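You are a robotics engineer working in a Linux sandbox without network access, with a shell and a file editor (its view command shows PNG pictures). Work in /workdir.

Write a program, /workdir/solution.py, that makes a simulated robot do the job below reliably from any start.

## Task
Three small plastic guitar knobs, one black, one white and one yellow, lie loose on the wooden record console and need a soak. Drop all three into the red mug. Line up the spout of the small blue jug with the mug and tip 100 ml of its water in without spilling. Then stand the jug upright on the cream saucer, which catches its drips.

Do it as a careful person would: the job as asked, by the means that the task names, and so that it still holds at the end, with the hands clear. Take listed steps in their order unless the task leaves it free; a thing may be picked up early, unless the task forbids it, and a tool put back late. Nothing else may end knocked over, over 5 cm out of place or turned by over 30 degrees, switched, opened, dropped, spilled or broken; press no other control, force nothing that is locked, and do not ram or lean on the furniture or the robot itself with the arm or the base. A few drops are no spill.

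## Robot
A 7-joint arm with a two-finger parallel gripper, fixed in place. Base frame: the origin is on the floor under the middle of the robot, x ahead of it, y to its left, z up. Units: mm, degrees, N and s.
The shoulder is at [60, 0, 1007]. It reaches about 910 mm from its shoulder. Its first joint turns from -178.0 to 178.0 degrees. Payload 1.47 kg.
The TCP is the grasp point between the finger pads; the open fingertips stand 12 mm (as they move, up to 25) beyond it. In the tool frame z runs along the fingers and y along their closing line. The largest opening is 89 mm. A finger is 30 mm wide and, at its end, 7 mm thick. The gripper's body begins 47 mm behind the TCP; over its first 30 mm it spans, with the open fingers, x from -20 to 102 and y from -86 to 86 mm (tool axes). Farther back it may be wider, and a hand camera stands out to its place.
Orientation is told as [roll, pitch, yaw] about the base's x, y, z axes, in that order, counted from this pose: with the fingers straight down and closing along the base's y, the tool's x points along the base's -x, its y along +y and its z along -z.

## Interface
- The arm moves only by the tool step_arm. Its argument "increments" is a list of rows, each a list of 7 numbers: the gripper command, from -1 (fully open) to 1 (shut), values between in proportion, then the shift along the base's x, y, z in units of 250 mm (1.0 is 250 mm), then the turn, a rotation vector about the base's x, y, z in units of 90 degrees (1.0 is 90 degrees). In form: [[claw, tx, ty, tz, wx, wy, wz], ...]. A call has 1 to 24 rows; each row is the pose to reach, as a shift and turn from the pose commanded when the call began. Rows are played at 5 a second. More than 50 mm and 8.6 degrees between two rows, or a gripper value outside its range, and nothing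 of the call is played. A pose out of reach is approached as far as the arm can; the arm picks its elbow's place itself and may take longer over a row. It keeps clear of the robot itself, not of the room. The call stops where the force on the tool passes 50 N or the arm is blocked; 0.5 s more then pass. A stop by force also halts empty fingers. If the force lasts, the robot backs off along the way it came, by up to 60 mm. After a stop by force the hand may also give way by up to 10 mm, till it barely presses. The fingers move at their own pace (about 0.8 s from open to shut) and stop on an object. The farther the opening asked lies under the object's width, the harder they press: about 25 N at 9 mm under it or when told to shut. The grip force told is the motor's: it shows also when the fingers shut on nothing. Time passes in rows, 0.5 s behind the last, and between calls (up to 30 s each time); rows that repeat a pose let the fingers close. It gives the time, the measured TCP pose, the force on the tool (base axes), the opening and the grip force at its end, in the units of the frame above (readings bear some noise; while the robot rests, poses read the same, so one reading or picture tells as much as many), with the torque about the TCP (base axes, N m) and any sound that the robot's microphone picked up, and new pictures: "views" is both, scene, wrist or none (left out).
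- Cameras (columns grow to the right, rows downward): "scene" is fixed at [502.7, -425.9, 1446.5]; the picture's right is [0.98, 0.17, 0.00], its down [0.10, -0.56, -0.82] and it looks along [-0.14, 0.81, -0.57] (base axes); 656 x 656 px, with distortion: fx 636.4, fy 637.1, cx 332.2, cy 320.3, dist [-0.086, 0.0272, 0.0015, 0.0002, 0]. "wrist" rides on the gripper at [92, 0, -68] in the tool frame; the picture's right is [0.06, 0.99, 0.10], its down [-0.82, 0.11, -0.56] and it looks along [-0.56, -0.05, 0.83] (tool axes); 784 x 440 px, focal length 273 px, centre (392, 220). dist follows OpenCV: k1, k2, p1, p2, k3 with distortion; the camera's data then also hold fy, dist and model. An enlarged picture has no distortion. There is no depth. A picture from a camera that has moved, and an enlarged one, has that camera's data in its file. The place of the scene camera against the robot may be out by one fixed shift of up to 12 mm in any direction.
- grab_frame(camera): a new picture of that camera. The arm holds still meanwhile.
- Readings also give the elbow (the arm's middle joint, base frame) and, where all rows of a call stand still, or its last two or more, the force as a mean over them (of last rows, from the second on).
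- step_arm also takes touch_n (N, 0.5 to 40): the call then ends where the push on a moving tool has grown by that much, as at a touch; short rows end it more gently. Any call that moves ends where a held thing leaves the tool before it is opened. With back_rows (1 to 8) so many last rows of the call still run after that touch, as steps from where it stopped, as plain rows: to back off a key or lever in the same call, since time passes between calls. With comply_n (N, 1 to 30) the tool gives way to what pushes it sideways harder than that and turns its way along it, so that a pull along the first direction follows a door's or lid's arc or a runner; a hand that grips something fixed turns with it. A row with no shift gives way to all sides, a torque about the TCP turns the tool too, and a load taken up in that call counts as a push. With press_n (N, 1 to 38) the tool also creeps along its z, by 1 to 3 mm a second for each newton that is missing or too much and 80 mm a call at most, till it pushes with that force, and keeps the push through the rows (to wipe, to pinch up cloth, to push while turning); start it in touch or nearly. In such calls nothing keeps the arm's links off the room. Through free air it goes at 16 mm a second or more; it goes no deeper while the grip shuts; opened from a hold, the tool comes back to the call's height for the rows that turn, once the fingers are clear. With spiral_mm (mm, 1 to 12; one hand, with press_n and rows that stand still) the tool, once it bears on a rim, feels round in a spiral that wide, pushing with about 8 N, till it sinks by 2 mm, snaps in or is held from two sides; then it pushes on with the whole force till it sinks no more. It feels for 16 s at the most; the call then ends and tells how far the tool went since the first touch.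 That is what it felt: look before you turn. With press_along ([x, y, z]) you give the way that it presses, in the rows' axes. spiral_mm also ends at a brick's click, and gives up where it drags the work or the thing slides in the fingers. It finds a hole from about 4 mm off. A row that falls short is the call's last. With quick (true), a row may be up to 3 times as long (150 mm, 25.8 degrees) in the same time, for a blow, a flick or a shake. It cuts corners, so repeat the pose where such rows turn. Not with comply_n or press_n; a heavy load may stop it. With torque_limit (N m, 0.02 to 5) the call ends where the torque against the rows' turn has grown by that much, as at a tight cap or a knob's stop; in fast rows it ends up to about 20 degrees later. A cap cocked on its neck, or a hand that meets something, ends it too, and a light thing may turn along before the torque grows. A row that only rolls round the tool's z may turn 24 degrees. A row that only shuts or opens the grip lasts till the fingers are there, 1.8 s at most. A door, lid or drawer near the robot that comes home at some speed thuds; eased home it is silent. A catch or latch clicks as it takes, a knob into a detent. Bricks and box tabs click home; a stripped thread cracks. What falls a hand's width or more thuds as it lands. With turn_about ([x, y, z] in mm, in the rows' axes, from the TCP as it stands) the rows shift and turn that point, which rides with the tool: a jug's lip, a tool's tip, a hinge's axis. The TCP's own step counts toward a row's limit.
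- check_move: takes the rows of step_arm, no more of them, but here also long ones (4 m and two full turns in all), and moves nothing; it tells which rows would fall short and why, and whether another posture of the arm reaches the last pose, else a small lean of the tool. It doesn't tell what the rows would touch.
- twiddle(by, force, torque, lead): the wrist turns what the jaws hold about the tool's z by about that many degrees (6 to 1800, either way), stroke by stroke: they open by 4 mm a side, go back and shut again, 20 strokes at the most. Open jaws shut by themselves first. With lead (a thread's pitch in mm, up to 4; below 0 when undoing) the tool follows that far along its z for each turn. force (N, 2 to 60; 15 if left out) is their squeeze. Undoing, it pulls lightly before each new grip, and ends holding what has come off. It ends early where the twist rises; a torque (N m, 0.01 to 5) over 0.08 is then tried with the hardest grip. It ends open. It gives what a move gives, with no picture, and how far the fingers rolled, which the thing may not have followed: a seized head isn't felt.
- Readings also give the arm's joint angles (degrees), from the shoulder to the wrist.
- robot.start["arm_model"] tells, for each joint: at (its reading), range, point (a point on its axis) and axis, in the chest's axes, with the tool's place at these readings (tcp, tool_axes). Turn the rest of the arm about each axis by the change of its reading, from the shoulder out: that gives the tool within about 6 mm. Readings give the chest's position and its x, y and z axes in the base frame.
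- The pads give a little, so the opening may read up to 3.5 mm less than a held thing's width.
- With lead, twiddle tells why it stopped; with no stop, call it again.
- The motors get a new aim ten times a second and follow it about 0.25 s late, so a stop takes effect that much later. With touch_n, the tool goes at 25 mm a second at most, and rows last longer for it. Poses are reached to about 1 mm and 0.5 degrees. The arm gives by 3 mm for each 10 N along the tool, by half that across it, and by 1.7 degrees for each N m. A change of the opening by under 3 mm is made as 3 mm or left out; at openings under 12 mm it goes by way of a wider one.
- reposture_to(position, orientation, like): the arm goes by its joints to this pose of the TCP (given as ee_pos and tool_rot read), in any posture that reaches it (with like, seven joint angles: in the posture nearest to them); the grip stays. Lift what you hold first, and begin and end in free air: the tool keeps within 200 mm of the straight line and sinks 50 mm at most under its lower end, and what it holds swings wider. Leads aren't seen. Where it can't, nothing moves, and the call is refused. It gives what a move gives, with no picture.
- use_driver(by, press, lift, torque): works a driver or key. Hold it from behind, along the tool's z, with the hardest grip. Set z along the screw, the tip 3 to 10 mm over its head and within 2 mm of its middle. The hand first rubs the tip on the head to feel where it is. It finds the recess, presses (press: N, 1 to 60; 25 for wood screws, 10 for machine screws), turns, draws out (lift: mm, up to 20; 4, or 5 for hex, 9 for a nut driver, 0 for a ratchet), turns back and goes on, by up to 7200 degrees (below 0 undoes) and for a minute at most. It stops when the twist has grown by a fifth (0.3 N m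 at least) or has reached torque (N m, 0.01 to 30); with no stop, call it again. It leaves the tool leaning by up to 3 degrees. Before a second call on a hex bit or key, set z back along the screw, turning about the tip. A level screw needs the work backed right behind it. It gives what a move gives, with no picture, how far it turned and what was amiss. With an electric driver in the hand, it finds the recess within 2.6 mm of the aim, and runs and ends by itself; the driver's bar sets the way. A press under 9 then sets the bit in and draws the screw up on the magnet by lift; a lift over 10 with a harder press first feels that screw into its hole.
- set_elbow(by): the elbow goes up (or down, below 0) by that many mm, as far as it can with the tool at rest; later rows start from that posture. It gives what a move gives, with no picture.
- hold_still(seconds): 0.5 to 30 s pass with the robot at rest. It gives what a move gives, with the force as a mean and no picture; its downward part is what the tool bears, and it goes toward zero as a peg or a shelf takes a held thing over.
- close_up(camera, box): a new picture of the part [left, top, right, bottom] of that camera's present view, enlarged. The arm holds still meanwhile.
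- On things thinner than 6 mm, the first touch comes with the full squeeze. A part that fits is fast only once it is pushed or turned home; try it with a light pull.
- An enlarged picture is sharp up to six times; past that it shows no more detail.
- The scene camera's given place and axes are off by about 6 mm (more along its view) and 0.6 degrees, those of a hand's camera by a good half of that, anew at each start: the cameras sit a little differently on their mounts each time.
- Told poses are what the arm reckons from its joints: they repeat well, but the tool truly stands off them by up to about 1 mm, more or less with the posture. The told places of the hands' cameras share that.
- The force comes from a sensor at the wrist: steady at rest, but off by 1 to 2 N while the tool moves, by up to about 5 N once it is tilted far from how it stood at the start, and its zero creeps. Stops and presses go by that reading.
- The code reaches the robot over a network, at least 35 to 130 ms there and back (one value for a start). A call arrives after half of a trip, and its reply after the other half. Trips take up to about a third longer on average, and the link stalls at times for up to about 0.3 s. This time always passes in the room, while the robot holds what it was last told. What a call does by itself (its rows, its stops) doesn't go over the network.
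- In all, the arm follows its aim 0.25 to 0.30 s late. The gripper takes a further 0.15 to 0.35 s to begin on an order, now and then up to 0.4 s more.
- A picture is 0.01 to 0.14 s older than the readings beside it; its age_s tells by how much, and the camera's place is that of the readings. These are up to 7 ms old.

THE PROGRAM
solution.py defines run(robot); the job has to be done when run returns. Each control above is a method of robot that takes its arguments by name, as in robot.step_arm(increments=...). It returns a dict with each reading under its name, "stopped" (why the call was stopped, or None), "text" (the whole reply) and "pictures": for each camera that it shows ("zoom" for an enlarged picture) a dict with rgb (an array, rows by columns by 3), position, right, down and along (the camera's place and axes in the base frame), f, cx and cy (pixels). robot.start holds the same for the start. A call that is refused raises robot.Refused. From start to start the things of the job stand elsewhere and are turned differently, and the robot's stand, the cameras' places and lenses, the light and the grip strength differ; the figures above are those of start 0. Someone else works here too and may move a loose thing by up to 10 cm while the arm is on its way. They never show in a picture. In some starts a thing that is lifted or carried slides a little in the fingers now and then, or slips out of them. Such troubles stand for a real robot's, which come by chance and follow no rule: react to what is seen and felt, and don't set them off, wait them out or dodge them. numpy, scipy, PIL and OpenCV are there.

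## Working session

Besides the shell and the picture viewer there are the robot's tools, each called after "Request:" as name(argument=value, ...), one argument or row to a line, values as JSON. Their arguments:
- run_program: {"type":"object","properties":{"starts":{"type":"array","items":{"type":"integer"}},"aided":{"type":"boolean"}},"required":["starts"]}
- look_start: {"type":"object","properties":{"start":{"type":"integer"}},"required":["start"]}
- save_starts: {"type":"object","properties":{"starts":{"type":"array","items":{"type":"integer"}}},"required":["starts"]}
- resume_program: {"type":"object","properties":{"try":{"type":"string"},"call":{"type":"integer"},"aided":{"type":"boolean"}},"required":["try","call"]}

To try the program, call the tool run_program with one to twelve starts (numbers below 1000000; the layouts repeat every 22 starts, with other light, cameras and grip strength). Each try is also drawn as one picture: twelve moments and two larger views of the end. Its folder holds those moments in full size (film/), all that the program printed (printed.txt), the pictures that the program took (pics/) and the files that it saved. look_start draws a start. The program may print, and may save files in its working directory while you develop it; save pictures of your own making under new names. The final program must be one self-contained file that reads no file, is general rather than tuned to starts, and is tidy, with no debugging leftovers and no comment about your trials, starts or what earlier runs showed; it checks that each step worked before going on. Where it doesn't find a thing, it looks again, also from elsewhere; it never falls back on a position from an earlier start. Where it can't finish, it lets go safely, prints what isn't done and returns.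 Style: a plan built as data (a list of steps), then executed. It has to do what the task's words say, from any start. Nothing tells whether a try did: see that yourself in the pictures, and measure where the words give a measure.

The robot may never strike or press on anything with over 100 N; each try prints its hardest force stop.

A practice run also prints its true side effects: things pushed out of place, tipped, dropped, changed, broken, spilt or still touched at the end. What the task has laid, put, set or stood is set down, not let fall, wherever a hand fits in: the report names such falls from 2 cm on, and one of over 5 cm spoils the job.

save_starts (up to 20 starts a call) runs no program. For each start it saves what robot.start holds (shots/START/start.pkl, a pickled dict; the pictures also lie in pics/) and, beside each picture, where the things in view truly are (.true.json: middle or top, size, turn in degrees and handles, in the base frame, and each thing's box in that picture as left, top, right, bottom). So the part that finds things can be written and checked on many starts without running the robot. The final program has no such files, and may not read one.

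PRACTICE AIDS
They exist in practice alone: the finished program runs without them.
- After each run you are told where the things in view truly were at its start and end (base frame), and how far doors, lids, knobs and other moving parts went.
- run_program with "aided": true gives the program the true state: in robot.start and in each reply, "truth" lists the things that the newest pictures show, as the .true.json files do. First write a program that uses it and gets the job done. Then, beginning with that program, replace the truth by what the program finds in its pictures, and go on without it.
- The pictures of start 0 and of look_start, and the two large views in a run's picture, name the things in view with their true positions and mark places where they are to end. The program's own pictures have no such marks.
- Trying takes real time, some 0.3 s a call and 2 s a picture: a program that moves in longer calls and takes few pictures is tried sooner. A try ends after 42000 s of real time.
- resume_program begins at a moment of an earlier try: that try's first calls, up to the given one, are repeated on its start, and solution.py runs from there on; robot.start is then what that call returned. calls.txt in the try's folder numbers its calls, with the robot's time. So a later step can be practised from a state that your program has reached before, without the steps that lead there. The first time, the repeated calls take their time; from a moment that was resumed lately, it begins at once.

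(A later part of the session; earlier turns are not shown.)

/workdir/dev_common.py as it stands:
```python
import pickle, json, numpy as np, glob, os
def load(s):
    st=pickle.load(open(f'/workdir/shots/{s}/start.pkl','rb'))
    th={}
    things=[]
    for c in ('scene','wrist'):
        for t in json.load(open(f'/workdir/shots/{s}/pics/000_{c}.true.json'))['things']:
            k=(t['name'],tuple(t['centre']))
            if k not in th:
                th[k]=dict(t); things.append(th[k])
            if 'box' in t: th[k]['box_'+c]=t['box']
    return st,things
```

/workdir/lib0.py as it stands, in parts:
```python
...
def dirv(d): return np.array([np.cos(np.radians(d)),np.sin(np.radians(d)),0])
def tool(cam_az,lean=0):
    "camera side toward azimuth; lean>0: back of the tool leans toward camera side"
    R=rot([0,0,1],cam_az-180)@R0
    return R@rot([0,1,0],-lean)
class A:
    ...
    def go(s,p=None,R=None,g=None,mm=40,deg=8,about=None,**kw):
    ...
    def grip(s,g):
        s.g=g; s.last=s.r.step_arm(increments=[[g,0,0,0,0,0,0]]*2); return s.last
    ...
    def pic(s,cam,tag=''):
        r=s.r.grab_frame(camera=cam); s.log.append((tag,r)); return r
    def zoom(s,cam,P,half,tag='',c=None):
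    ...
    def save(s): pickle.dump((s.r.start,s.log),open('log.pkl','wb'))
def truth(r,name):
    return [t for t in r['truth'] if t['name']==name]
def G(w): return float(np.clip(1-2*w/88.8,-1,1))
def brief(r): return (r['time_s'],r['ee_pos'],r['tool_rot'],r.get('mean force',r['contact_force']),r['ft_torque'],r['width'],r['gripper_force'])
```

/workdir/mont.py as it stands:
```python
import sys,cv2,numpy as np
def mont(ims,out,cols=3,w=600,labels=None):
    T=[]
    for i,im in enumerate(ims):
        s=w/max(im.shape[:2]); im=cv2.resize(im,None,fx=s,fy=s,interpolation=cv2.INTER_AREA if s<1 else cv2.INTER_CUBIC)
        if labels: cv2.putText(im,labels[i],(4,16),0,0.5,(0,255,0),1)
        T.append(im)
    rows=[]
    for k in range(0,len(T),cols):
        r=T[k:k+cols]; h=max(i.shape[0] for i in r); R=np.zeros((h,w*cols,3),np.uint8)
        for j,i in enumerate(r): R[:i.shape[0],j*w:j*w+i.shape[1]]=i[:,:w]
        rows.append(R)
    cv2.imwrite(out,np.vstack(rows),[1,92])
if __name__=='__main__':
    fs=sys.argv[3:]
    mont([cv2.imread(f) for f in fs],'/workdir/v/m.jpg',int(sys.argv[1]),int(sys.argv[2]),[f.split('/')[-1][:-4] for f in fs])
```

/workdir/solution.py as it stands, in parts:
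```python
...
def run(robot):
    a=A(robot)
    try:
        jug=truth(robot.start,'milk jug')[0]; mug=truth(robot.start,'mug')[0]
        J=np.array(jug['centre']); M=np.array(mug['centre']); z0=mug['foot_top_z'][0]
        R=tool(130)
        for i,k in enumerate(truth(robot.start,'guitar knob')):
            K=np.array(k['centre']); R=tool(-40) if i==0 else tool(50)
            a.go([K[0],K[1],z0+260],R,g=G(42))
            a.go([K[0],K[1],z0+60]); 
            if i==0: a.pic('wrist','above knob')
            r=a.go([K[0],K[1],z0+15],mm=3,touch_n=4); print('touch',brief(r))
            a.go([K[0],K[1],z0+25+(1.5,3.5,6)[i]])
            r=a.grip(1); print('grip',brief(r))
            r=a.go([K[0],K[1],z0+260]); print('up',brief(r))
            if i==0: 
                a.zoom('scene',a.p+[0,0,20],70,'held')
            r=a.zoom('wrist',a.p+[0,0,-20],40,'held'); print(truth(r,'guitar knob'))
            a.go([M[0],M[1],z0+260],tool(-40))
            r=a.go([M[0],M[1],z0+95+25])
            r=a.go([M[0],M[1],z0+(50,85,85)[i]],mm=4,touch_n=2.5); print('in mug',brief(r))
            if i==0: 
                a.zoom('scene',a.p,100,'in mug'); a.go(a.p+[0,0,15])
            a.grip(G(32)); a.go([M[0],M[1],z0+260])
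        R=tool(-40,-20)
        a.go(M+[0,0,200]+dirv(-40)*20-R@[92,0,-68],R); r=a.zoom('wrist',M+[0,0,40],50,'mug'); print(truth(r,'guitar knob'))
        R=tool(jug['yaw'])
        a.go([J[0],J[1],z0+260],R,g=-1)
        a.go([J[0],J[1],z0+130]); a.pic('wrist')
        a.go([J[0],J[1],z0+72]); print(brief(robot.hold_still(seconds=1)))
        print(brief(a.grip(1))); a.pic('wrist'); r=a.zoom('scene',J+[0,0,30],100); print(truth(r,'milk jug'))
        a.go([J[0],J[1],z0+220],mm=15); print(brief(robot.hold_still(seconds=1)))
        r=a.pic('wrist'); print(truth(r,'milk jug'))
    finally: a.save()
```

Request:
run_program(
  starts=[12],
  aided=true,
)

```text
start 12: the program ran to its end; ended at 58 s after 53 calls; force stops 0; side effects: gknob3 was dropped, not set down; picture: runs/004_start12/film.png
truly, at the start (base frame, mm): guitar knob middle [285.0, 407.0, 769.0], turned 120.0 degrees; mug middle [348.0, 521.0, 809.0], turned -70.0 degrees; guitar knob middle [470.0, 319.0, 769.0], turned -24.0 degrees; guitar knob middle [203.0, 257.0, 769.0], turned -161.0 degrees; milk jug middle [326.0, 225.0, 812.0], turned 60.0 degrees; saucer middle [570.0, 517.0, 772.0], turned -30.0 degrees; record washer felt lips middle [218.0, 522.0, 924.0], slid to -0.0 (shut 0.0, open 4.0); record washer suction arm middle [254.0, 566.0, 931.0], turned to 0.0 degrees (shut 0.0, open 50.0); record washer platter middle [70.0, 634.0, 904.0], turned to -0.0 degrees (shut 0.0, open 360.0); record washer vacuum switch middle [-45.0, 468.0, 828.0], turned to -0.0 degrees (shut 0.0, open 50.0); record washer pump button middle [-90.0, 522.0, 834.0], slid to -0.0 (shut 0.0, open 3.0); record washer middle [85.0, 621.0, 868.0], turned -40.0 degrees
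truly, at the end (base frame, mm): guitar knob middle [285.0, 407.0, 769.0], turned 120.0 degrees; mug middle [348.0, 521.0, 809.0], turned -70.0 degrees; guitar knob middle [470.0, 319.0, 769.0], turned -24.0 degrees; guitar knob middle [298.0, 371.0, 769.0], turned -140.0 degrees; milk jug middle [326.0, 225.0, 812.0], turned 60.0 degrees; saucer middle [570.0, 517.0, 772.0], turned -30.0 degrees; mixer phono fader middle [482.0, 92.0, 825.0], slid to 0.0 (shut 0.0, open 70.0); mixer phono mute button middle [550.0, 179.0, 820.0], slid to -0.0 (shut 0.0, open 3.0); mixer phono pan knob middle [580.0, 208.0, 827.0], turned to 135.0 degrees (shut 0.0, open 270.0); mixer phono tone knob middle [609.0, 242.0, 827.0], turned to 135.0 degrees (shut 0.0, open 270.0); mixer tape fader middle [522.0, 58.0, 825.0], slid to 0.0 (shut 0.0, open 70.0); mixer tape mute button middle [589.0, 146.0, 820.0], slid to -0.0 (shut 0.0, open 3.0); mixer phono gain knob middle [637.0, 275.0, 827.0], turned to 135.0 degrees (shut 0.0, open 270.0); mixer tape pan knob middle [620.0, 175.0, 827.0], turned to 135.0 degrees (shut 0.0, open 270.0); record sleeve middle [327.0, 357.0, 577.0], turned -40.0 degrees; record sleeve middle [313.0, 369.0, 577.0], turned -40.0 degrees
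truly, parts that move: record washer felt lips slides from 0 (shut) to 4 (open) mm: -0 at the start, -0 to -0 on the way, -0 at the end; record washer suction arm turns from 0 (shut) to 50 (open) degrees: 0 at the start, 0 to 0 on the way, 0 at the end; record washer platter turns from 0 (shut) to 360 (open) degrees: -0 at the start, -0 to -0 on the way, -0 at the end; record washer vacuum switch turns from 0 (shut) to 50 (open) degrees: -0 at the start, -0 to -0 on the way, -0 at the end; record washer pump button slides from 0 (shut) to 3 (open) mm: -0 at the start, -0 to -0 on the way, -0 at the end; mixer phono mute button slides from 0 (shut) to 3 (open) mm: -0 at the start, -0 to -0 on the way, -0 at the end; mixer phono pan knob turns from 0 (shut) to 270 (open) degrees: 135 at the start, 135 to 135 on the way, 135 at the end; mixer phono tone knob turns from 0 (shut) to 270 (open) degrees: 135 at the start, 135 to 135 on the way, 135 at the end
, -0.5, 103.9], [-0.1, 0.0, 0.0], [0.01, -0.02, 0.0], 0.0, 22.2)
STOP None 141.75743366751536
STOP None 213.10075081988802
STOP stopped in row 14: the force on the tool changed by as much as was asked; the commanded pose now lies on the row's line, as far along as the tool got 9.047098982546835
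touch (37.3, [202.4, 256.3, 786.0], [-1.3, -0.5, 103.4], [-0.1, -0.7, 1.0], [0.02, -0.03, 0.01], 42.2, 0.2)
grip (40.2, [203.7, 256.6, 792.5], [-1.4, -0.6, 103.7], [-0.03, -0.18, -0.05], [0.03, 0.01, -0.01], 16.3, 27.0)
up (42.1, [202.8, 257.5, 1022.5], [-1.4, -0.6, 103.7], [0.0, -0.1, -0.1], [0.02, 0.01, -0.01], 16.3, 26.8)
[{'name': 'guitar knob', 'centre': [285.0, 407.0, 769.0], 'size': [24.0, 24.0, 15.0], 'yaw': 120.0, 'tilt': 0, 'foot_top_z': [762.0, 776.0]}, {'name': 'guitar knob', 'centre': [470.0, 319.0, 769.0], 'size': [24.0, 24.0, 15.0], 'yaw': -24.0, 'tilt': 0, 'foot_top_z': [762.0, 776.0]}, {'name': 'guitar knob', 'centre': [203.0, 258.0, 999.0], 'size': [24.0, 24.0, 15.0], 'yaw': -160.0, 'tilt': 0, 'foot_top_z': [991.0, 1006.0]}]
STOP None 203.70994084727428
STOP None 243.4088330361082
STOP None 88.21387499223133
in mug (45.4, [251.8, 349.1, 1013.8], [-1.0, -0.2, 114.9], [-0.1, 0.0, 0.0], [0.0, 0.0, 0.01], 16.3, 26.9)
STOP None 194.41885196657242
STOP None 228.34612501109518
[{'name': 'guitar knob', 'centre': [285.0, 407.0, 769.0], 'size': [24.0, 24.0, 15.0], 'yaw': 120.0, 'tilt': 0, 'foot_top_z': [762.0, 776.0]}, {'name': 'guitar knob', 'centre': [470.0, 319.0, 769.0], 'size': [24.0, 24.0, 15.0], 'yaw': -24.0, 'tilt': 0, 'foot_top_z': [762.0, 776.0]}, {'name': 'guitar knob', 'centre': [298.0, 371.0, 769.0], 'size': [24.0, 24.0, 15.0], 'yaw': -140.0, 'tilt': 0, 'foot_top_z': [762.0, 776.0]}]
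STOP None 147.49891525024856
STOP None 122.62976800108528
STOP None 154.6421352672033
(53.2, [277.9, 300.6, 960.2], [-1.0, -0.2, 114.1], [-0.08, 0.0, 0.12], [-0.01, 0.0, 0.0], 88.8, 0.1)
(55.3, [277.9, 300.6, 960.2], [-1.0, -0.2, 114.1], [-0.1, 0.01, 0.14], [-0.03, 0.0, -0.01], 0.0, 21.7)
[{'name': 'milk jug', 'centre': [326.0, 225.0, 812.0], 'size': [115.0, 75.0, 100.0], 'yaw': 60.0, 'tilt': 0, 'foot_top_z': [762.0, 862.0], 'handles': [[353.0, 271.0, 825.0]]}]
STOP None 79.27963168431097
(58.0, [282.9, 288.8, 963.2], [-1.0, -0.2, 113.6], [-0.11, 0.09, -0.13], [-0.03, 0.01, -0.01], 0.0, 22.2)
[{'name': 'milk jug', 'centre': [326.0, 225.0, 812.0], 'size': [115.0, 75.0, 100.0], 'yaw': 60.0, 'tilt': 0, 'foot_top_z': [762.0, 862.0], 'handles': [[353.0, 271.0, 825.0]]}]
```

```bash
cd /workdir; head -c 700 runs/004_start12/printed.txt; head -c 600 runs/004_start12/calls.txt; cat >> lib0.py <<'E'
class Kin:
    def __init__(s,st):
        m=st['arm_model']; C=np.array(st['chest axes']).T; o=np.array(st['chest position'])
        s.at=np.array(m['at']); s.lim=np.array(m['range'])
        s.pt=np.array(m['point'])@C.T+o; s.ax=np.array(m['axis'])@C.T; s.ax/=np.linalg.norm(s.ax,axis=1)[:,None]
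        s.tcp=C@m['tcp']+o; s.R=C@np.array(m['tool_axes']).T
    def fk(s,q):
        Rs=Rot.from_rotvec(s.ax*np.radians(np.array(q)-s.at)[:,None]).as_matrix()
        R=np.eye(3); t=np.zeros(3); P=[];X=[]
        for i in range(7):
            P.append(R@s.pt[i]+t); X.append(R@s.ax[i]); R=R@Rs[i]; t=P[-1]-R@s.pt[i]
        return R@s.tcp+t,R@s.R,np.array(P),np.array(X)
E
python3 -c "
from lib0 import *
from dev_common import *
np.set_printoptions(precision=1,suppress=True,linewidth=200)
st,log=pickle.load(open('runs/004_start12/log.pkl','rb'))
k=Kin(st)
print(k.fk(np.zeros(7)))
for t,r in log: print(t,list(r)[:6],r['text'][:300].replace('\n','|')) if t in('above knob',) else 0
for s in range(0,40,2):
    st,_=load(s); p,R,P,X=k.fk(st['joint angles']); print(np.array(st['joint angles']),p-st['ee_pos'],P[3]-st['elbow'])
"
```

```text
STOP None 61.29420853555413
STOP None 46.58529811002604
STOP None 62.544494380523204
touch (7.0, [275.3, 405.5, 859.5], [-0.2, -0.1, 108.1], [-0.1, -0.1, 0.1], [0.01, -0.01, 0.0], 42.2, 0.0)
STOP None 66.58603457182292
grip (9.5, [275.7, 404.6, 854.4], [-0.2, 0.0, 108.1], [0.17, -0.04, 0.16], [0.02, 0.02, 0.0], 0.0, 21.8)
STOP None 67.31285167039057
up (10.9, [280.0, 405.1, 954.9], [0.0, 0.0, 107.6], [0.0, -0.2, 0.1], [0.03, 0.0, 0.01], 0.0, 21.8)
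[{'name': 'guitar knob', 'centre': [285.0, 407.0, 769.0], 'size': [24.0, 24.0, 15.0], 'yaw': 120.0, 'tilt': 0, 'foot_top_z': [762.0, 776.0]}, {'name': 'guitar knob', 'centre': [470.0, 319.0, 769.0], 'size': [24.0, 24.0, 15.0], 'yaw': -24.0, 'tilt':1 3.8 s step_arm
2 5.6 s step_arm
3 5.6 s grab_frame
4 7.0 s step_arm
5 7.8 s step_arm
6 9.5 s step_arm
7 10.9 s step_arm
8 11.0 s close_up
9 11.0 s close_up
10 11.8 s step_arm
11 12.6 s step_arm
12 13.9 s step_arm
13 14.0 s close_up
14 15.6 s step_arm
15 17.1 s step_arm
16 18.6 s step_arm
17 19.9 s step_arm
18 20.7 s step_arm
19 22.5 s step_arm
20 23.2 s step_arm
21 24.8 s step_arm
22 25.6 s step_arm
23 25.6 s close_up
24 26.4 s step_arm
25 27.2 s step_arm
26 28.6 s step_arm
27 30.1 s step_arm
28 30.9 s step_arm
29 32.2 s step_arm
30 34.0 s step_arm
31 37.3 s step_arm
32 38.1 s step_arm
33 40(array([ -40.9,   -0.1, 1889.3]), array([[-1.,  0.,  0.],
       [-0., -1., -0.],
       [ 0., -0.,  1.]]), array([[  60.1,    0. , 1007.1],
       [  60.1,    0. , 1007.1],
       [  60.1,    0. , 1300.1],
       [ 112.6,   -0. , 1300.1],
       [  35.2,   -0. , 1642.5],
       [  35.2,   -0. , 1642.5],
       [ -40.8,   -0. , 1739.6]]), array([[ 0.,  0.,  1.],
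       [-0.,  1.,  0.],
       [ 0.,  0.,  1.],
       [-0.,  1.,  0.],
       [ 0., -0.,  1.],
       [ 0.,  1.,  0.],
       [ 0., -0.,  1.]]))
above knob ['stopped', 'text', 'taken', 'truth', 'pictures'] taken
[  61.   -40.2  -20.3  112.9  -13.4  105.2 -138.4] [ 0.2  0.2 -0.2] [0.6 0.6 0.9]
[-71.  -23.7  -1.1 111.   -0.5  92.9 107.9] [ 0.7  0.7 -0.1] [ 0.4 -0.4  0.5]
[  65.5   -3.     0.7   82.4    0.1  100.6 -113.8] [0.5 0.1 0.2] [-0.   0.   0.4]
[  46.3   -5.7    0.7   84.3    0.   101.4 -132.9] [ 0.2 -0.2  0.3] [-0.5  0.2 -0.2]
[-94.8 -55.9  32.4 110.6  29.9 117.2 119.6] [-0.   0.4 -0. ] [ 0.4 -0.3  0.1]
[-35.3  -9.8  -4.1  96.2  -0.7  93.5 140.6] [-0.1  0.2  0.5] [ 0.2 -0.2 -0.3]
[ 88.5 -16.7   0.4  97.8   0.1  98.9 -91.2] [-0.7  0.4  0. ] [-0.1  0.3 -0.1]
[  51.5  -13.3  -15.1   96.7   -3.3   96.1 -143.7] [0.1 0.1 0.7] [-0.6  0.3 -0.2]
[  70.1   -5.2    1.3   92.6    0.1   92.6 -108.6] [ 0.3  0.1 -0.3] [-0.3 -0.3 -0.3]
[-41.9  -8.1  10.3  96.4   1.4  91.6 148.4] [0.1 0.3 0.4] [-0.1  0.2  0.4]
[  73.9  -39.8  -38.7  119.8  -23.7   93.  -139.1] [ 0.2 -0.  -0.3] [ 0.4 -0.1  0.5]
[  68.   -19.5  -31.2  105.4   -9.9   91.4 -141.9] [ 0.1 -0.1  0.3] [0.6 0.4 0.3]
[-35.8 -26.2  -1.7 113.8  -0.8  92.4 142.6] [-0.1  0.1 -0.1] [ 0.5 -0.2  0.2]
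[  56.2    4.2    3.4   78.7   -0.3   97.  -120.4] [0.1 0.2 0. ] [0.7 0.  0.4]
[  63.6   -1.7    0.6   96.9    0.    84.8 -115.8] [ 0.9 -0.3 -0.1] [0.  0.6 0.5]
[-103.2    0.7   -6.2   78.1    0.1  101.2   70.6] [0.  0.1 0.3] [-0.4 -0.1  0.5]
[-119.6   -9.6    0.2   96.2    0.    93.4   60.6] [ 0.5 -0.  -0.1] [-0.1 -0.4 -0.4]
[  64.6  -28.6  -25.3  112.9  -11.8   93.3 -138.6] [-0.2 -0.1  0.2] [0.  0.4 0.1]
[  70.7  -24.     0.8  118.2    0.3   85.7 -108.6] [-0.2  0.2  0.7] [0.1 0.3 0.1]
[-80.1 -46.9  42.7 110.6  30.9 105.1 141.1] [0.  0.  0.5] [-0.1 -0.1  0.4]
```

```bash
cd /workdir; cat >> lib0.py <<'E'
def wrap(a): return (a+180)%360-180
def azi(v): return np.degrees(np.arctan2(v[1],v[0]))
def travel(a,p,R,**kw):
    p=np.array(p,float); p0=a.p.copy(); S=np.array([60,0,0])
    b0,b1=azi(p0-S),azi(p-S)
    c0=b0+wrap(azi(a.R[:,0])-b0); c1=b1+wrap(azi(R[:,0])-b1)
    if abs(c1-c0)>150: a.go((p+p0)/2,tool((c0+c1)/2),**kw)
    return a.go(p,R,**kw)
def tb(r,n): return [(t['centre'],t['yaw'],t['tilt'],{k:v for k,v in t.items() if k not in('name','centre','size','yaw','tilt','foot_top_z','box')}) for t in truth(r,n)]
E
sed -n '/^def run/,$p' solution.py > /tmp/r.py
python3 - <<'E'
s=open('/tmp/r.py').read()
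s=s.replace("a.go([K[0],K[1],z0+260],R","travel(a,[K[0],K[1],z0+260],R").replace("a.go([M[0],M[1],z0+260],tool","travel(a,[M[0],M[1],z0+260],tool").replace("a.go([J[0],J[1],z0+260],R","travel(a,[J[0],J[1],z0+260],R").replace("print(truth(r,","print(tb(r,")
open('/workdir/solution.py','w').write(open('/workdir/lib0.py').read()+s)
E
```

```text
(no output)
```

Request:
run_program(
  starts=[12],
  aided=true,
)

```text
start 12: the program ran to its end; ended at 80 s after 54 calls; force stops 0; side effects: milk jug is still touched; picture: runs/005_start12/film.png
truly, at the start (base frame, mm): guitar knob middle [285.0, 407.0, 769.0], turned 120.0 degrees; mug middle [348.0, 521.0, 809.0], turned -70.0 degrees; guitar knob middle [470.0, 319.0, 769.0], turned -24.0 degrees; guitar knob middle [203.0, 257.0, 769.0], turned -161.0 degrees; milk jug middle [326.0, 225.0, 812.0], turned 60.0 degrees; saucer middle [570.0, 517.0, 772.0], turned -30.0 degrees; record washer felt lips middle [218.0, 522.0, 924.0], slid to -0.0 (shut 0.0, open 4.0); record washer suction arm middle [254.0, 566.0, 931.0], turned to 0.0 degrees (shut 0.0, open 50.0); record washer platter middle [70.0, 634.0, 904.0], turned to -0.0 degrees (shut 0.0, open 360.0); record washer vacuum switch middle [-45.0, 468.0, 828.0], turned to -0.0 degrees (shut 0.0, open 50.0); record washer pump button middle [-90.0, 522.0, 834.0], slid to -0.0 (shut 0.0, open 3.0); record washer middle [85.0, 621.0, 868.0], turned -40.0 degrees
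truly, at the end (base frame, mm): mug middle [348.0, 521.0, 809.0], turned -70.0 degrees; milk jug middle [326.0, 225.0, 959.0], turned 60.0 degrees; saucer middle [570.0, 517.0, 772.0], turned -30.0 degrees; mixer phono fader middle [482.0, 92.0, 825.0], slid to 0.0 (shut 0.0, open 70.0); mixer phono mute button middle [550.0, 179.0, 820.0], slid to -0.0 (shut 0.0, open 3.0); mixer phono pan knob middle [580.0, 208.0, 827.0], turned to 135.0 degrees (shut 0.0, open 270.0); mixer tape fader middle [522.0, 58.0, 825.0], slid to 0.0 (shut 0.0, open 70.0); mixer tape mute button middle [589.0, 146.0, 820.0], slid to -0.0 (shut 0.0, open 3.0); mixer phono tone knob middle [609.0, 242.0, 827.0], turned to 135.0 degrees (shut 0.0, open 270.0); mixer tape pan knob middle [620.0, 175.0, 827.0], turned to 135.0 degrees (shut 0.0, open 270.0); mixer synth fader middle [562.0, 25.0, 825.0], slid to 0.0 (shut 0.0, open 70.0); mixer phono gain knob middle [637.0, 275.0, 827.0], turned to 135.0 degrees (shut 0.0, open 270.0); record washer suction arm middle [254.0, 566.0, 931.0], turned to 0.0 degrees (shut 0.0, open 50.0); mixer tape tone knob middle [649.0, 208.0, 827.0], turned to 135.0 degrees (shut 0.0, open 270.0); mixer synth mute button middle [629.0, 112.0, 820.0], slid to -0.0 (shut 0.0, open 3.0); mixer synth pan knob middle [660.0, 141.0, 827.0], turned to 135.0 degrees (shut 0.0, open 270.0)
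truly, parts that move: record washer felt lips slides from 0 (shut) to 4 (open) mm: -0 at the start, -0 to -0 on the way, -0 at the end; record washer suction arm turns from 0 (shut) to 50 (open) degrees: 0 at the start, 0 to 0 on the way, 0 at the end; record washer platter turns from 0 (shut) to 360 (open) degrees: -0 at the start, -0 to -0 on the way, -0 at the end; record washer vacuum switch turns from 0 (shut) to 50 (open) degrees: -0 at the start, -0 to -0 on the way, -0 at the end; record washer pump button slides from 0 (shut) to 3 (open) mm: -0 at the start, -0 to -0 on the way, -0 at the end; mixer phono mute button slides from 0 (shut) to 3 (open) mm: -0 at the start, -0 to -0 on the way, -0 at the end; mixer phono pan knob turns from 0 (shut) to 270 (open) degrees: 135 at the start, 135 to 135 on the way, 135 at the end; mixer phono tone knob turns from 0 (shut) to 270 (open) degrees: 135 at the start, 135 to 135 on the way, 135 at the end
mug (20.0, [348.0, 520.4, 881.6], [0.0, 0.2, 140.3], [-0.1, -0.1, 0.6], [-0.01, 0.02, -0.01], 16.6, 26.5)
STOP stopped in row 14: the force on the tool changed by as much as was asked; the commanded pose now lies on the row's line, as far along as the tool got 8.500588214941365
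touch (31.8, [470.1, 319.0, 785.5], [-0.1, 0.1, -130.3], [-0.4, -0.3, 0.8], [0.01, 0.0, -0.02], 42.5, 0.1)
grip (34.1, [470.3, 319.1, 790.8], [0.3, -0.1, -130.3], [0.02, -0.16, -0.03], [-0.03, -0.02, 0.0], 17.0, 27.2)
up (35.9, [469.4, 318.6, 1022.1], [0.2, -0.2, -130.2], [-0.1, 0.2, -0.4], [-0.05, -0.03, -0.01], 17.0, 27.1)
[([357.0, 526.0, 778.0], 117.0, 108, {}), ([470.0, 319.0, 1001.0], -24.0, 0, {}), ([203.0, 257.0, 769.0], -161.0, 0, {})]
STOP stopped in row 2: the force on the tool changed by as much as was asked; the commanded pose now lies on the row's line, as far along as the tool got 34.8005747078981
in mug (41.5, [347.8, 521.0, 881.8], [0.2, -0.2, 140.3], [-0.4, -0.2, 0.3], [-0.01, -0.02, 0.0], 17.0, 27.0)
STOP stopped in row 14: the force on the tool changed by as much as was asked; the commanded pose now lies on the row's line, as far along as the tool got 8.814193099768078
touch (52.3, [203.0, 257.5, 785.8], [-0.1, -0.2, -130.1], [-0.2, 0.3, 0.4], [-0.03, -0.03, -0.01], 41.4, 0.0)
grip (54.6, [203.0, 256.9, 792.6], [-0.1, -0.1, -130.1], [-0.07, 0.04, -0.13], [0.01, -0.01, -0.01], 16.3, 26.4)
up (56.4, [203.0, 256.1, 1021.2], [-0.1, -0.2, -130.1], [0.2, 0.0, 0.0], [-0.01, 0.03, -0.01], 16.3, 26.9)
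[([358.0, 536.0, 778.0], -46.0, 108, {}), ([341.0, 517.0, 778.0], -178.0, 108, {}), ([203.0, 256.0, 998.0], -161.0, 0, {})]
STOP stopped in row 2: the force on the tool changed by as much as was asked; the commanded pose now lies on the row's line, as far along as the tool got 34.61574786134197
in mug (61.9, [347.7, 520.0, 881.6], [0.2, 0.3, 140.3], [-0.6, -0.3, 0.7], [-0.03, -0.03, -0.01], 16.3, 27.2)
[([338.0, 540.0, 778.0], -153.0, 108, {}), ([320.0, 526.0, 778.0], 150.0, 108, {}), ([347.0, 517.0, 776.0], 38.0, 180, {})]
(73.3, [326.0, 225.4, 833.9], [-0.3, -0.2, -120.3], [-0.1, 0.02, 0.19], [0.0, 0.0, 0.0], 88.8, 0.0)
(75.2, [326.2, 225.3, 834.4], [-0.3, -0.2, -120.3], [0.12, -0.03, 0.35], [0.01, -0.02, -0.02], 67.0, 27.0)
[([326.0, 225.0, 812.0], 60.0, 0, {'handles': [[352.0, 271.0, 825.0]]})]
(79.5, [326.5, 225.2, 981.6], [-0.3, -0.1, -120.4], [-0.13, 0.07, -3.91], [0.04, -0.05, 0.0], 67.0, 26.7)
[([326.0, 225.0, 959.0], 60.0, 0, {'handles': [[352.0, 271.0, 973.0]]})]
```

```bash
cd /workdir; head -c 900 runs/005_start12/printed.txt; tail -8 runs/005_start12/calls.txt; python3 mont.py 4 480 $(ls runs/005_start12/pics/*.png | grep -v 000_)
```

```text
STOP stopped in row 14: the force on the tool changed by as much as was asked; the commanded pose now lies on the row's line, as far along as the tool got 8.421995013059533
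touch (11.8, [284.9, 407.6, 785.4], [0.0, -0.1, 139.8], [-0.2, 0.2, 0.8], [-0.02, -0.02, 0.0], 42.2, 0.1)
grip (14.3, [285.3, 406.8, 789.6], [-0.1, -0.1, 139.8], [0.12, 0.09, 1.05], [0.01, 0.02, -0.01], 18.1, 26.7)
up (16.1, [284.3, 406.3, 1022.2], [0.1, -0.1, 139.8], [-0.2, 0.0, -0.1], [-0.01, -0.01, -0.01], 16.6, 26.8)
[([285.0, 406.0, 999.0], 118.0, 7, {}), ([470.0, 319.0, 769.0], -24.0, 0, {}), ([203.0, 257.0, 769.0], -161.0, 0, {})]
STOP stopped in row 2: the force on the tool changed by as much as was asked; the commanded pose now lies on the row's line, as far along as the tool got 69.60258615884904
in mug (20.0, [348.0, 520.4, 881.6], [0.0, 0.2, 140.3], [-0.1, -0.1, 0.6], [-0.01, 0.02, -0.01], 16.6, 26.5)
STOP47 71.8 s step_arm
48 73.3 s hold_still
49 75.2 s step_arm
50 75.3 s grab_frame
51 75.3 s close_up
52 77.9 s step_arm
53 79.5 s hold_still
54 79.5 s grab_frame
```

View /workdir/v/m.jpg

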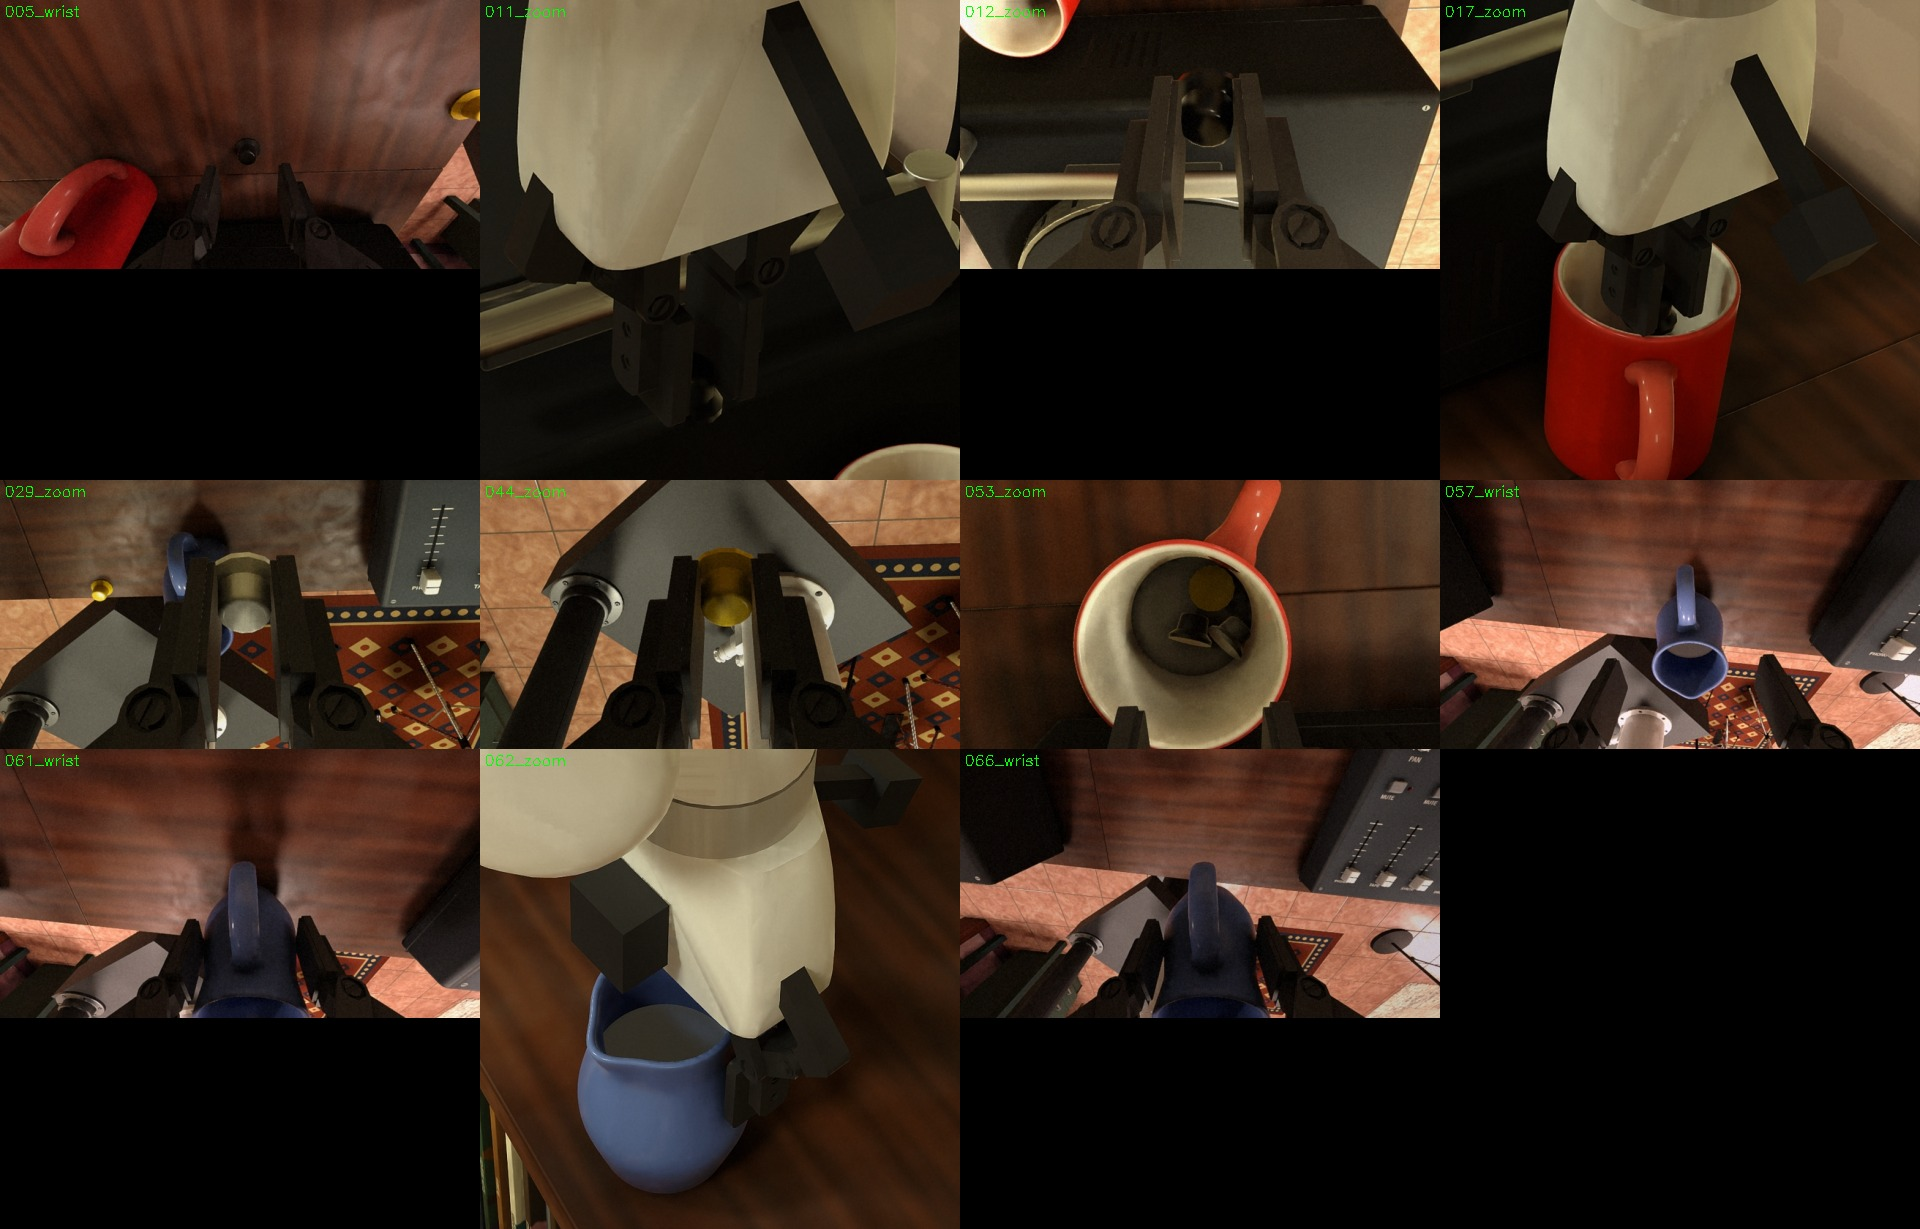

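```bash
cd /workdir; cat lib0.py > solution.py; cat >> solution.py <<'E'
def run(robot):
    a=A(robot); a.g=1
    try:
        M=np.array([348,521,857.]); z0=762
        lip=np.array([-38,0,-27.])
        az=49
        def pose(th):
            R=tool(az,-th); h=min(115,36/np.tan(np.radians(max(th,1)))+12)
            return M+dirv(az)*5+[0,0,h]-R@lip,R
        travel(a,*pose(0),mm=20)
        print(0,brief(robot.hold_still(seconds=1)))
        for th in (10,20,30,35,40,44,48,52,56,60,64,68):
            r=a.go(*pose(th),deg=2 if th<40 else 0.5,about=lip); f=r['contact_force']
            if 'sound' in r['text']: print(r['text'])
            r=robot.hold_still(seconds=0.5); f1=r['mean force'][2]
            if th in (40,48,56,60,68): print(tb(a.zoom('scene',M+[0,0,10],100),'milk jug'))
            r=robot.hold_still(seconds=2)
            print(th,f,f1,brief(r))
        a.pic('wrist')
        for th in (60,50,40,30,20,10,0): a.go(*pose(th),deg=3,about=lip)
        print(0,brief(robot.hold_still(seconds=1)))
        print(tb(a.zoom('scene',M+[0,0,10],100),'milk jug'))
        S=np.array([570,517,z0])
        travel(a,S+[0,0,200],tool(45),mm=20)
        a.go(S+[0,0,72+25]); r=a.go(S+[0,0,70],mm=2,touch_n=5); print(brief(r))
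        a.grip(-1); a.go(S+[0,0,220])
        R=tool(45,-20)
        a.go(S+[0,0,270]-R@[92,0,-68],R); r=a.zoom('wrist',S+[0,0,100],50,'jug'); print(tb(r,'milk jug'))
        a.go(M+[0,0,170]-R@[92,0,-68],R); r=a.zoom('wrist',M,50,'mug'); print(tb(r,'guitar knob'))
        a.go(M+[0,0,170]+dirv(45)*70-R@[92,0,-68],R); r=a.zoom('wrist',M,50,'mug')
    finally: a.save()
E
```

```text
(no output)
```

Request:
resume_program(
  try="005_start12",
  call=54,
  aided=true,
)

```text
start 12: the program crashed; ended at 109 s after 16 calls; force stops 0; side effects: milk jug tipped; spilled 59 ml or g; mug was pushed out of place; milk jug is still touched; something was spilt; picture: runs/006_start12/film.png
truly, at the start (base frame, mm): guitar knob middle [285.0, 407.0, 769.0], turned 120.0 degrees; mug middle [348.0, 521.0, 809.0], turned -70.0 degrees; guitar knob middle [470.0, 319.0, 769.0], turned -24.0 degrees; guitar knob middle [203.0, 257.0, 769.0], turned -161.0 degrees; milk jug middle [326.0, 225.0, 812.0], turned 60.0 degrees; saucer middle [570.0, 517.0, 772.0], turned -30.0 degrees; record washer felt lips middle [218.0, 522.0, 924.0], slid to -0.0 (shut 0.0, open 4.0); record washer suction arm middle [254.0, 566.0, 931.0], turned to 0.0 degrees (shut 0.0, open 50.0); record washer platter middle [70.0, 634.0, 904.0], turned to -0.0 degrees (shut 0.0, open 360.0); record washer vacuum switch middle [-45.0, 468.0, 828.0], turned to -0.0 degrees (shut 0.0, open 50.0); record washer pump button middle [-90.0, 522.0, 834.0], slid to -0.0 (shut 0.0, open 3.0); record washer middle [85.0, 621.0, 868.0], turned -40.0 degrees
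truly, at the end (base frame, mm): mug middle [368.0, 535.0, 820.0], turned -66.0 degrees; milk jug middle [391.0, 570.0, 907.0], turned 51.0 degrees; saucer middle [570.0, 517.0, 772.0], turned -30.0 degrees; record washer suction arm middle [254.0, 566.0, 931.0], turned to 0.0 degrees (shut 0.0, open 50.0); record washer plug middle [283.0, 856.0, 932.0], turned -40.0 degrees; record washer cord middle [256.0, 823.0, 809.0]; record washer middle [85.0, 621.0, 868.0], turned -40.0 degrees; record washer platter middle [70.0, 634.0, 904.0], turned to -0.0 degrees (shut 0.0, open 360.0); record sleeve middle [275.0, 403.0, 577.0], turned -40.0 degrees; record sleeve middle [286.0, 396.0, 577.0], turned -40.0 degrees; mixer phono gain knob middle [637.0, 275.0, 827.0], turned to 135.0 degrees (shut 0.0, open 270.0); record sleeve middle [264.0, 409.0, 577.0], turned -40.0 degrees; record sleeve middle [298.0, 381.0, 577.0], turned -40.0 degrees; record sleeve middle [313.0, 369.0, 577.0], turned -40.0 degrees; mixer phono tone knob middle [609.0, 242.0, 827.0], turned to 135.0 degrees (shut 0.0, open 270.0); record sleeve middle [327.0, 357.0, 577.0], turned -40.0 degrees
truly, parts that move: record washer felt lips slides from 0 (shut) to 4 (open) mm: -0 at the start, -0 to -0 on the way, -0 at the end; record washer suction arm turns from 0 (shut) to 50 (open) degrees: 0 at the start, 0 to 0 on the way, 0 at the end; record washer platter turns from 0 (shut) to 360 (open) degrees: -0 at the start, -0 to -0 on the way, -0 at the end; record washer vacuum switch turns from 0 (shut) to 50 (open) degrees: -0 at the start, -0 to -0 on the way, -0 at the end; record washer pump button slides from 0 (shut) to 3 (open) mm: -0 at the start, -0 to -0 on the way, -0 at the end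; mixer phono mute button slides from 0 (shut) to 3 (open) mm: -0 at the start, -0 to -0 on the way, -0 at the end; mixer phono pan knob turns from 0 (shut) to 270 (open) degrees: 135 at the start, 135 to 135 on the way, 135 at the end; mixer phono tone knob turns from 0 (shut) to 270 (open) degrees: 135 at the start, 135 to 135 on the way, 135 at the end
0 (85.0, [375.6, 554.0, 945.1], [0.3, 0.1, -130.6], [-0.03, 0.01, -3.75], [0.04, -0.03, 0.0], 67.0, 26.2)
10 [0.1, -0.3, -3.9] -3.78 (90.2, [378.6, 556.8, 952.3], [0.1, 9.9, -130.9], [-0.13, 0.35, -3.77], [-0.05, -0.04, -0.01], 67.0, 26.7)
20 [-0.3, 0.1, -3.8] -3.8 (95.4, [380.5, 559.0, 955.5], [0.1, 19.8, -130.9], [-0.16, 0.1, -3.79], [0.0, -0.01, -0.02], 67.0, 26.2)
STOP None 14.368167757086207
30 [1.9, -0.7, 10.4] 10.26 (100.6, [384.9, 562.2, 940.7], [0.2, 31.2, -131.0], [1.99, -0.63, 10.19], [-0.11, -0.18, -0.02], 67.0, 26.8)
35 [2.2, -0.5, 11.6] 12.01 (105.1, [381.3, 559.8, 921.1], [-0.2, 34.7, -131.0], [1.99, -0.37, 11.95], [-0.15, -0.06, -0.02], 66.2, 25.5)
STOP None 5.001463168022679
Traceback (most recent call last):
  File "solution.py", line 99, in run
    if th in (40,48,56,60,68): print(tb(a.zoom('scene',M+[0,0,10],100),'milk jug'))
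                                        ~~~~~~^^^^^^^^^^^^^^^^^^^^^^^^
  File "solution.py", line 49, in zoom
    c=s.r.start['pictures'][cam]
      ~~~~~~~~~~~~~~~~~~~~~^^^^^
KeyError: 'scene'
```

View /workdir/runs/006_start12/film.png

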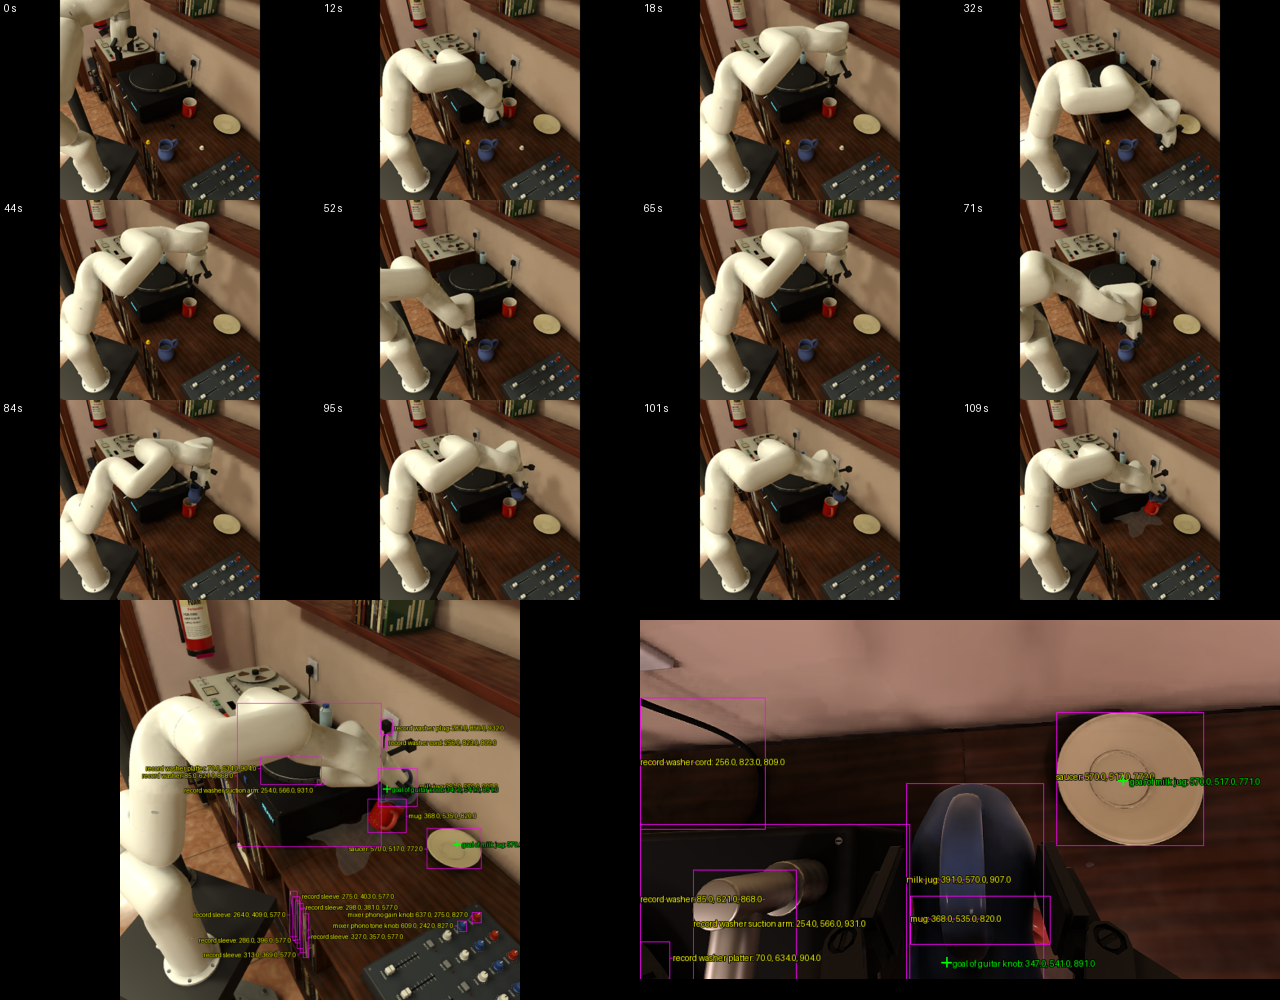

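```bash
cd /workdir; ls runs/006_start12/film; tail -18 runs/006_start12/calls.txt | tr '\n' ';'
```

```text
00_0s.png
01_12s.png
02_18s.png
03_32s.png
04_44s.png
05_52s.png
06_65s.png
07_71s.png
08_84s.png
09_95s.png
10_101s.png
11_109s.png
53 79.5 s hold_still;54 79.5 s grab_frame;55 83.5 s step_arm;56 85.0 s hold_still;57 86.6 s step_arm;58 87.7 s hold_still;59 90.2 s hold_still;60 91.8 s step_arm;61 92.8 s hold_still;62 95.4 s hold_still;63 97.0 s step_arm;64 98.0 s hold_still;65 100.6 s hold_still;66 101.5 s step_arm;67 102.6 s hold_still;68 105.1 s hold_still;69 107.9 s step_arm;70 109.0 s hold_still;
```

```bash
cd /workdir; cat lib0.py > solution.py; cat >> solution.py <<'E'
def run(robot):
    a=A(robot)
    try:
        jug=truth(robot.start,'milk jug')[0]; mug=truth(robot.start,'mug')[0]
        J=np.array(jug['centre'])-20*dirv(jug['yaw']); M=np.array(mug['centre'])-19*dirv(mug['yaw']); z0=mug['foot_top_z'][0]
        J[2]=z0; M[2]=z0+95
        for i,k in enumerate(truth(robot.start,'guitar knob')):
            K=np.array(k['centre']); R=tool(-40) if i==0 else tool(50)
            travel(a,[K[0],K[1],z0+260],R,g=G(42))
            a.go([K[0],K[1],z0+25+5])
            r=a.grip(1)
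            r=a.go([K[0],K[1],z0+260])
            travel(a,[M[0],M[1],z0+260],tool(-40))
            r=a.go([M[0],M[1],z0+95+25])
            r=a.go([M[0],M[1],z0+(50,90,90)[i]],mm=4,touch_n=2.5); print('in mug',brief(r))
            if i==0: a.go(a.p+[0,0,15])
            a.grip(G(32)); a.go([M[0],M[1],z0+260])
        for az,d,h,lean in ((150,150,120,30),(60,130,190,10),(0,100,220,0),(40,0,260,-20),(150,40,240,-20)):
            R=tool(az,lean); p=J+dirv(az)*d+[0,0,h]-R@[92,0,-68]
            travel(a,[p[0],p[1],z0+260],R,g=-1); a.go(p); a.zoom('wrist',J+[0,0,60],62,'jugshape'); a.go([p[0],p[1],z0+260])
        R=tool(jug['yaw'])
        travel(a,[J[0],J[1],z0+260],R,g=-1)
        a.go([J[0],J[1],z0+72]); print(brief(robot.hold_still(seconds=1)))
        print(brief(a.grip(1))); a.pic('wrist'); r=a.zoom('scene',J+[0,0,80],100); print(tb(r,'milk jug'))
        a.go([J[0],J[1],z0+220],mm=15); print(brief(robot.hold_still(seconds=1)))
        lip=np.array([-38,0,-27.])
        az=49
        def pose(th):
            R=tool(az,-th); h=min(115,36/np.tan(np.radians(max(th,1)))+15)
            return M+dirv(az)*5+[0,0,h]-R@lip,R
        travel(a,*pose(0),mm=20)
        print(0,brief(robot.hold_still(seconds=1)))
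        for th in (10,20,30,35,40,44,48,52,56,60,64,68):
            r=a.go(*pose(th),deg=2 if th<40 else 0.5,about=lip); f=r['contact_force']
            if 'sound' in r['text']: print(r['text'])
            r=robot.hold_still(seconds=0.5); f1=r['mean force'][2]
            if th in (40,48,56,60,68): print(tb(a.zoom('scene',M+[0,0,10],100),'milk jug'))
            r=robot.hold_still(seconds=2)
            print(th,f,f1,r['mean force'],r['width'])
        a.pic('wrist')
        for th in (60,50,40,30,20,10,0): a.go(*pose(th),deg=3,about=lip)
        print(0,brief(robot.hold_still(seconds=1)))
        S=np.array([570,517,z0])
        travel(a,S+[0,0,200],tool(45),mm=20)
        a.go(S+[0,0,72+25]); r=a.go(S+[0,0,70],mm=2,touch_n=5); print(brief(r))
        a.grip(-1); a.go(S+[0,0,220])
        R=tool(45,-20)
        a.go(S+[0,0,270]-R@[92,0,-68],R); r=a.zoom('wrist',S+[0,0,100],50,'jug'); print(tb(r,'milk jug'))
        a.go(M+[0,0,170]-R@[92,0,-68],R); r=a.zoom('wrist',M,50,'mug'); print(tb(r,'guitar knob'))
        a.go(M+[0,0,170]+dirv(45)*70-R@[92,0,-68],R); r=a.zoom('wrist',M,50,'mug')
    finally: a.save()
E
```

```text
(no output)
```

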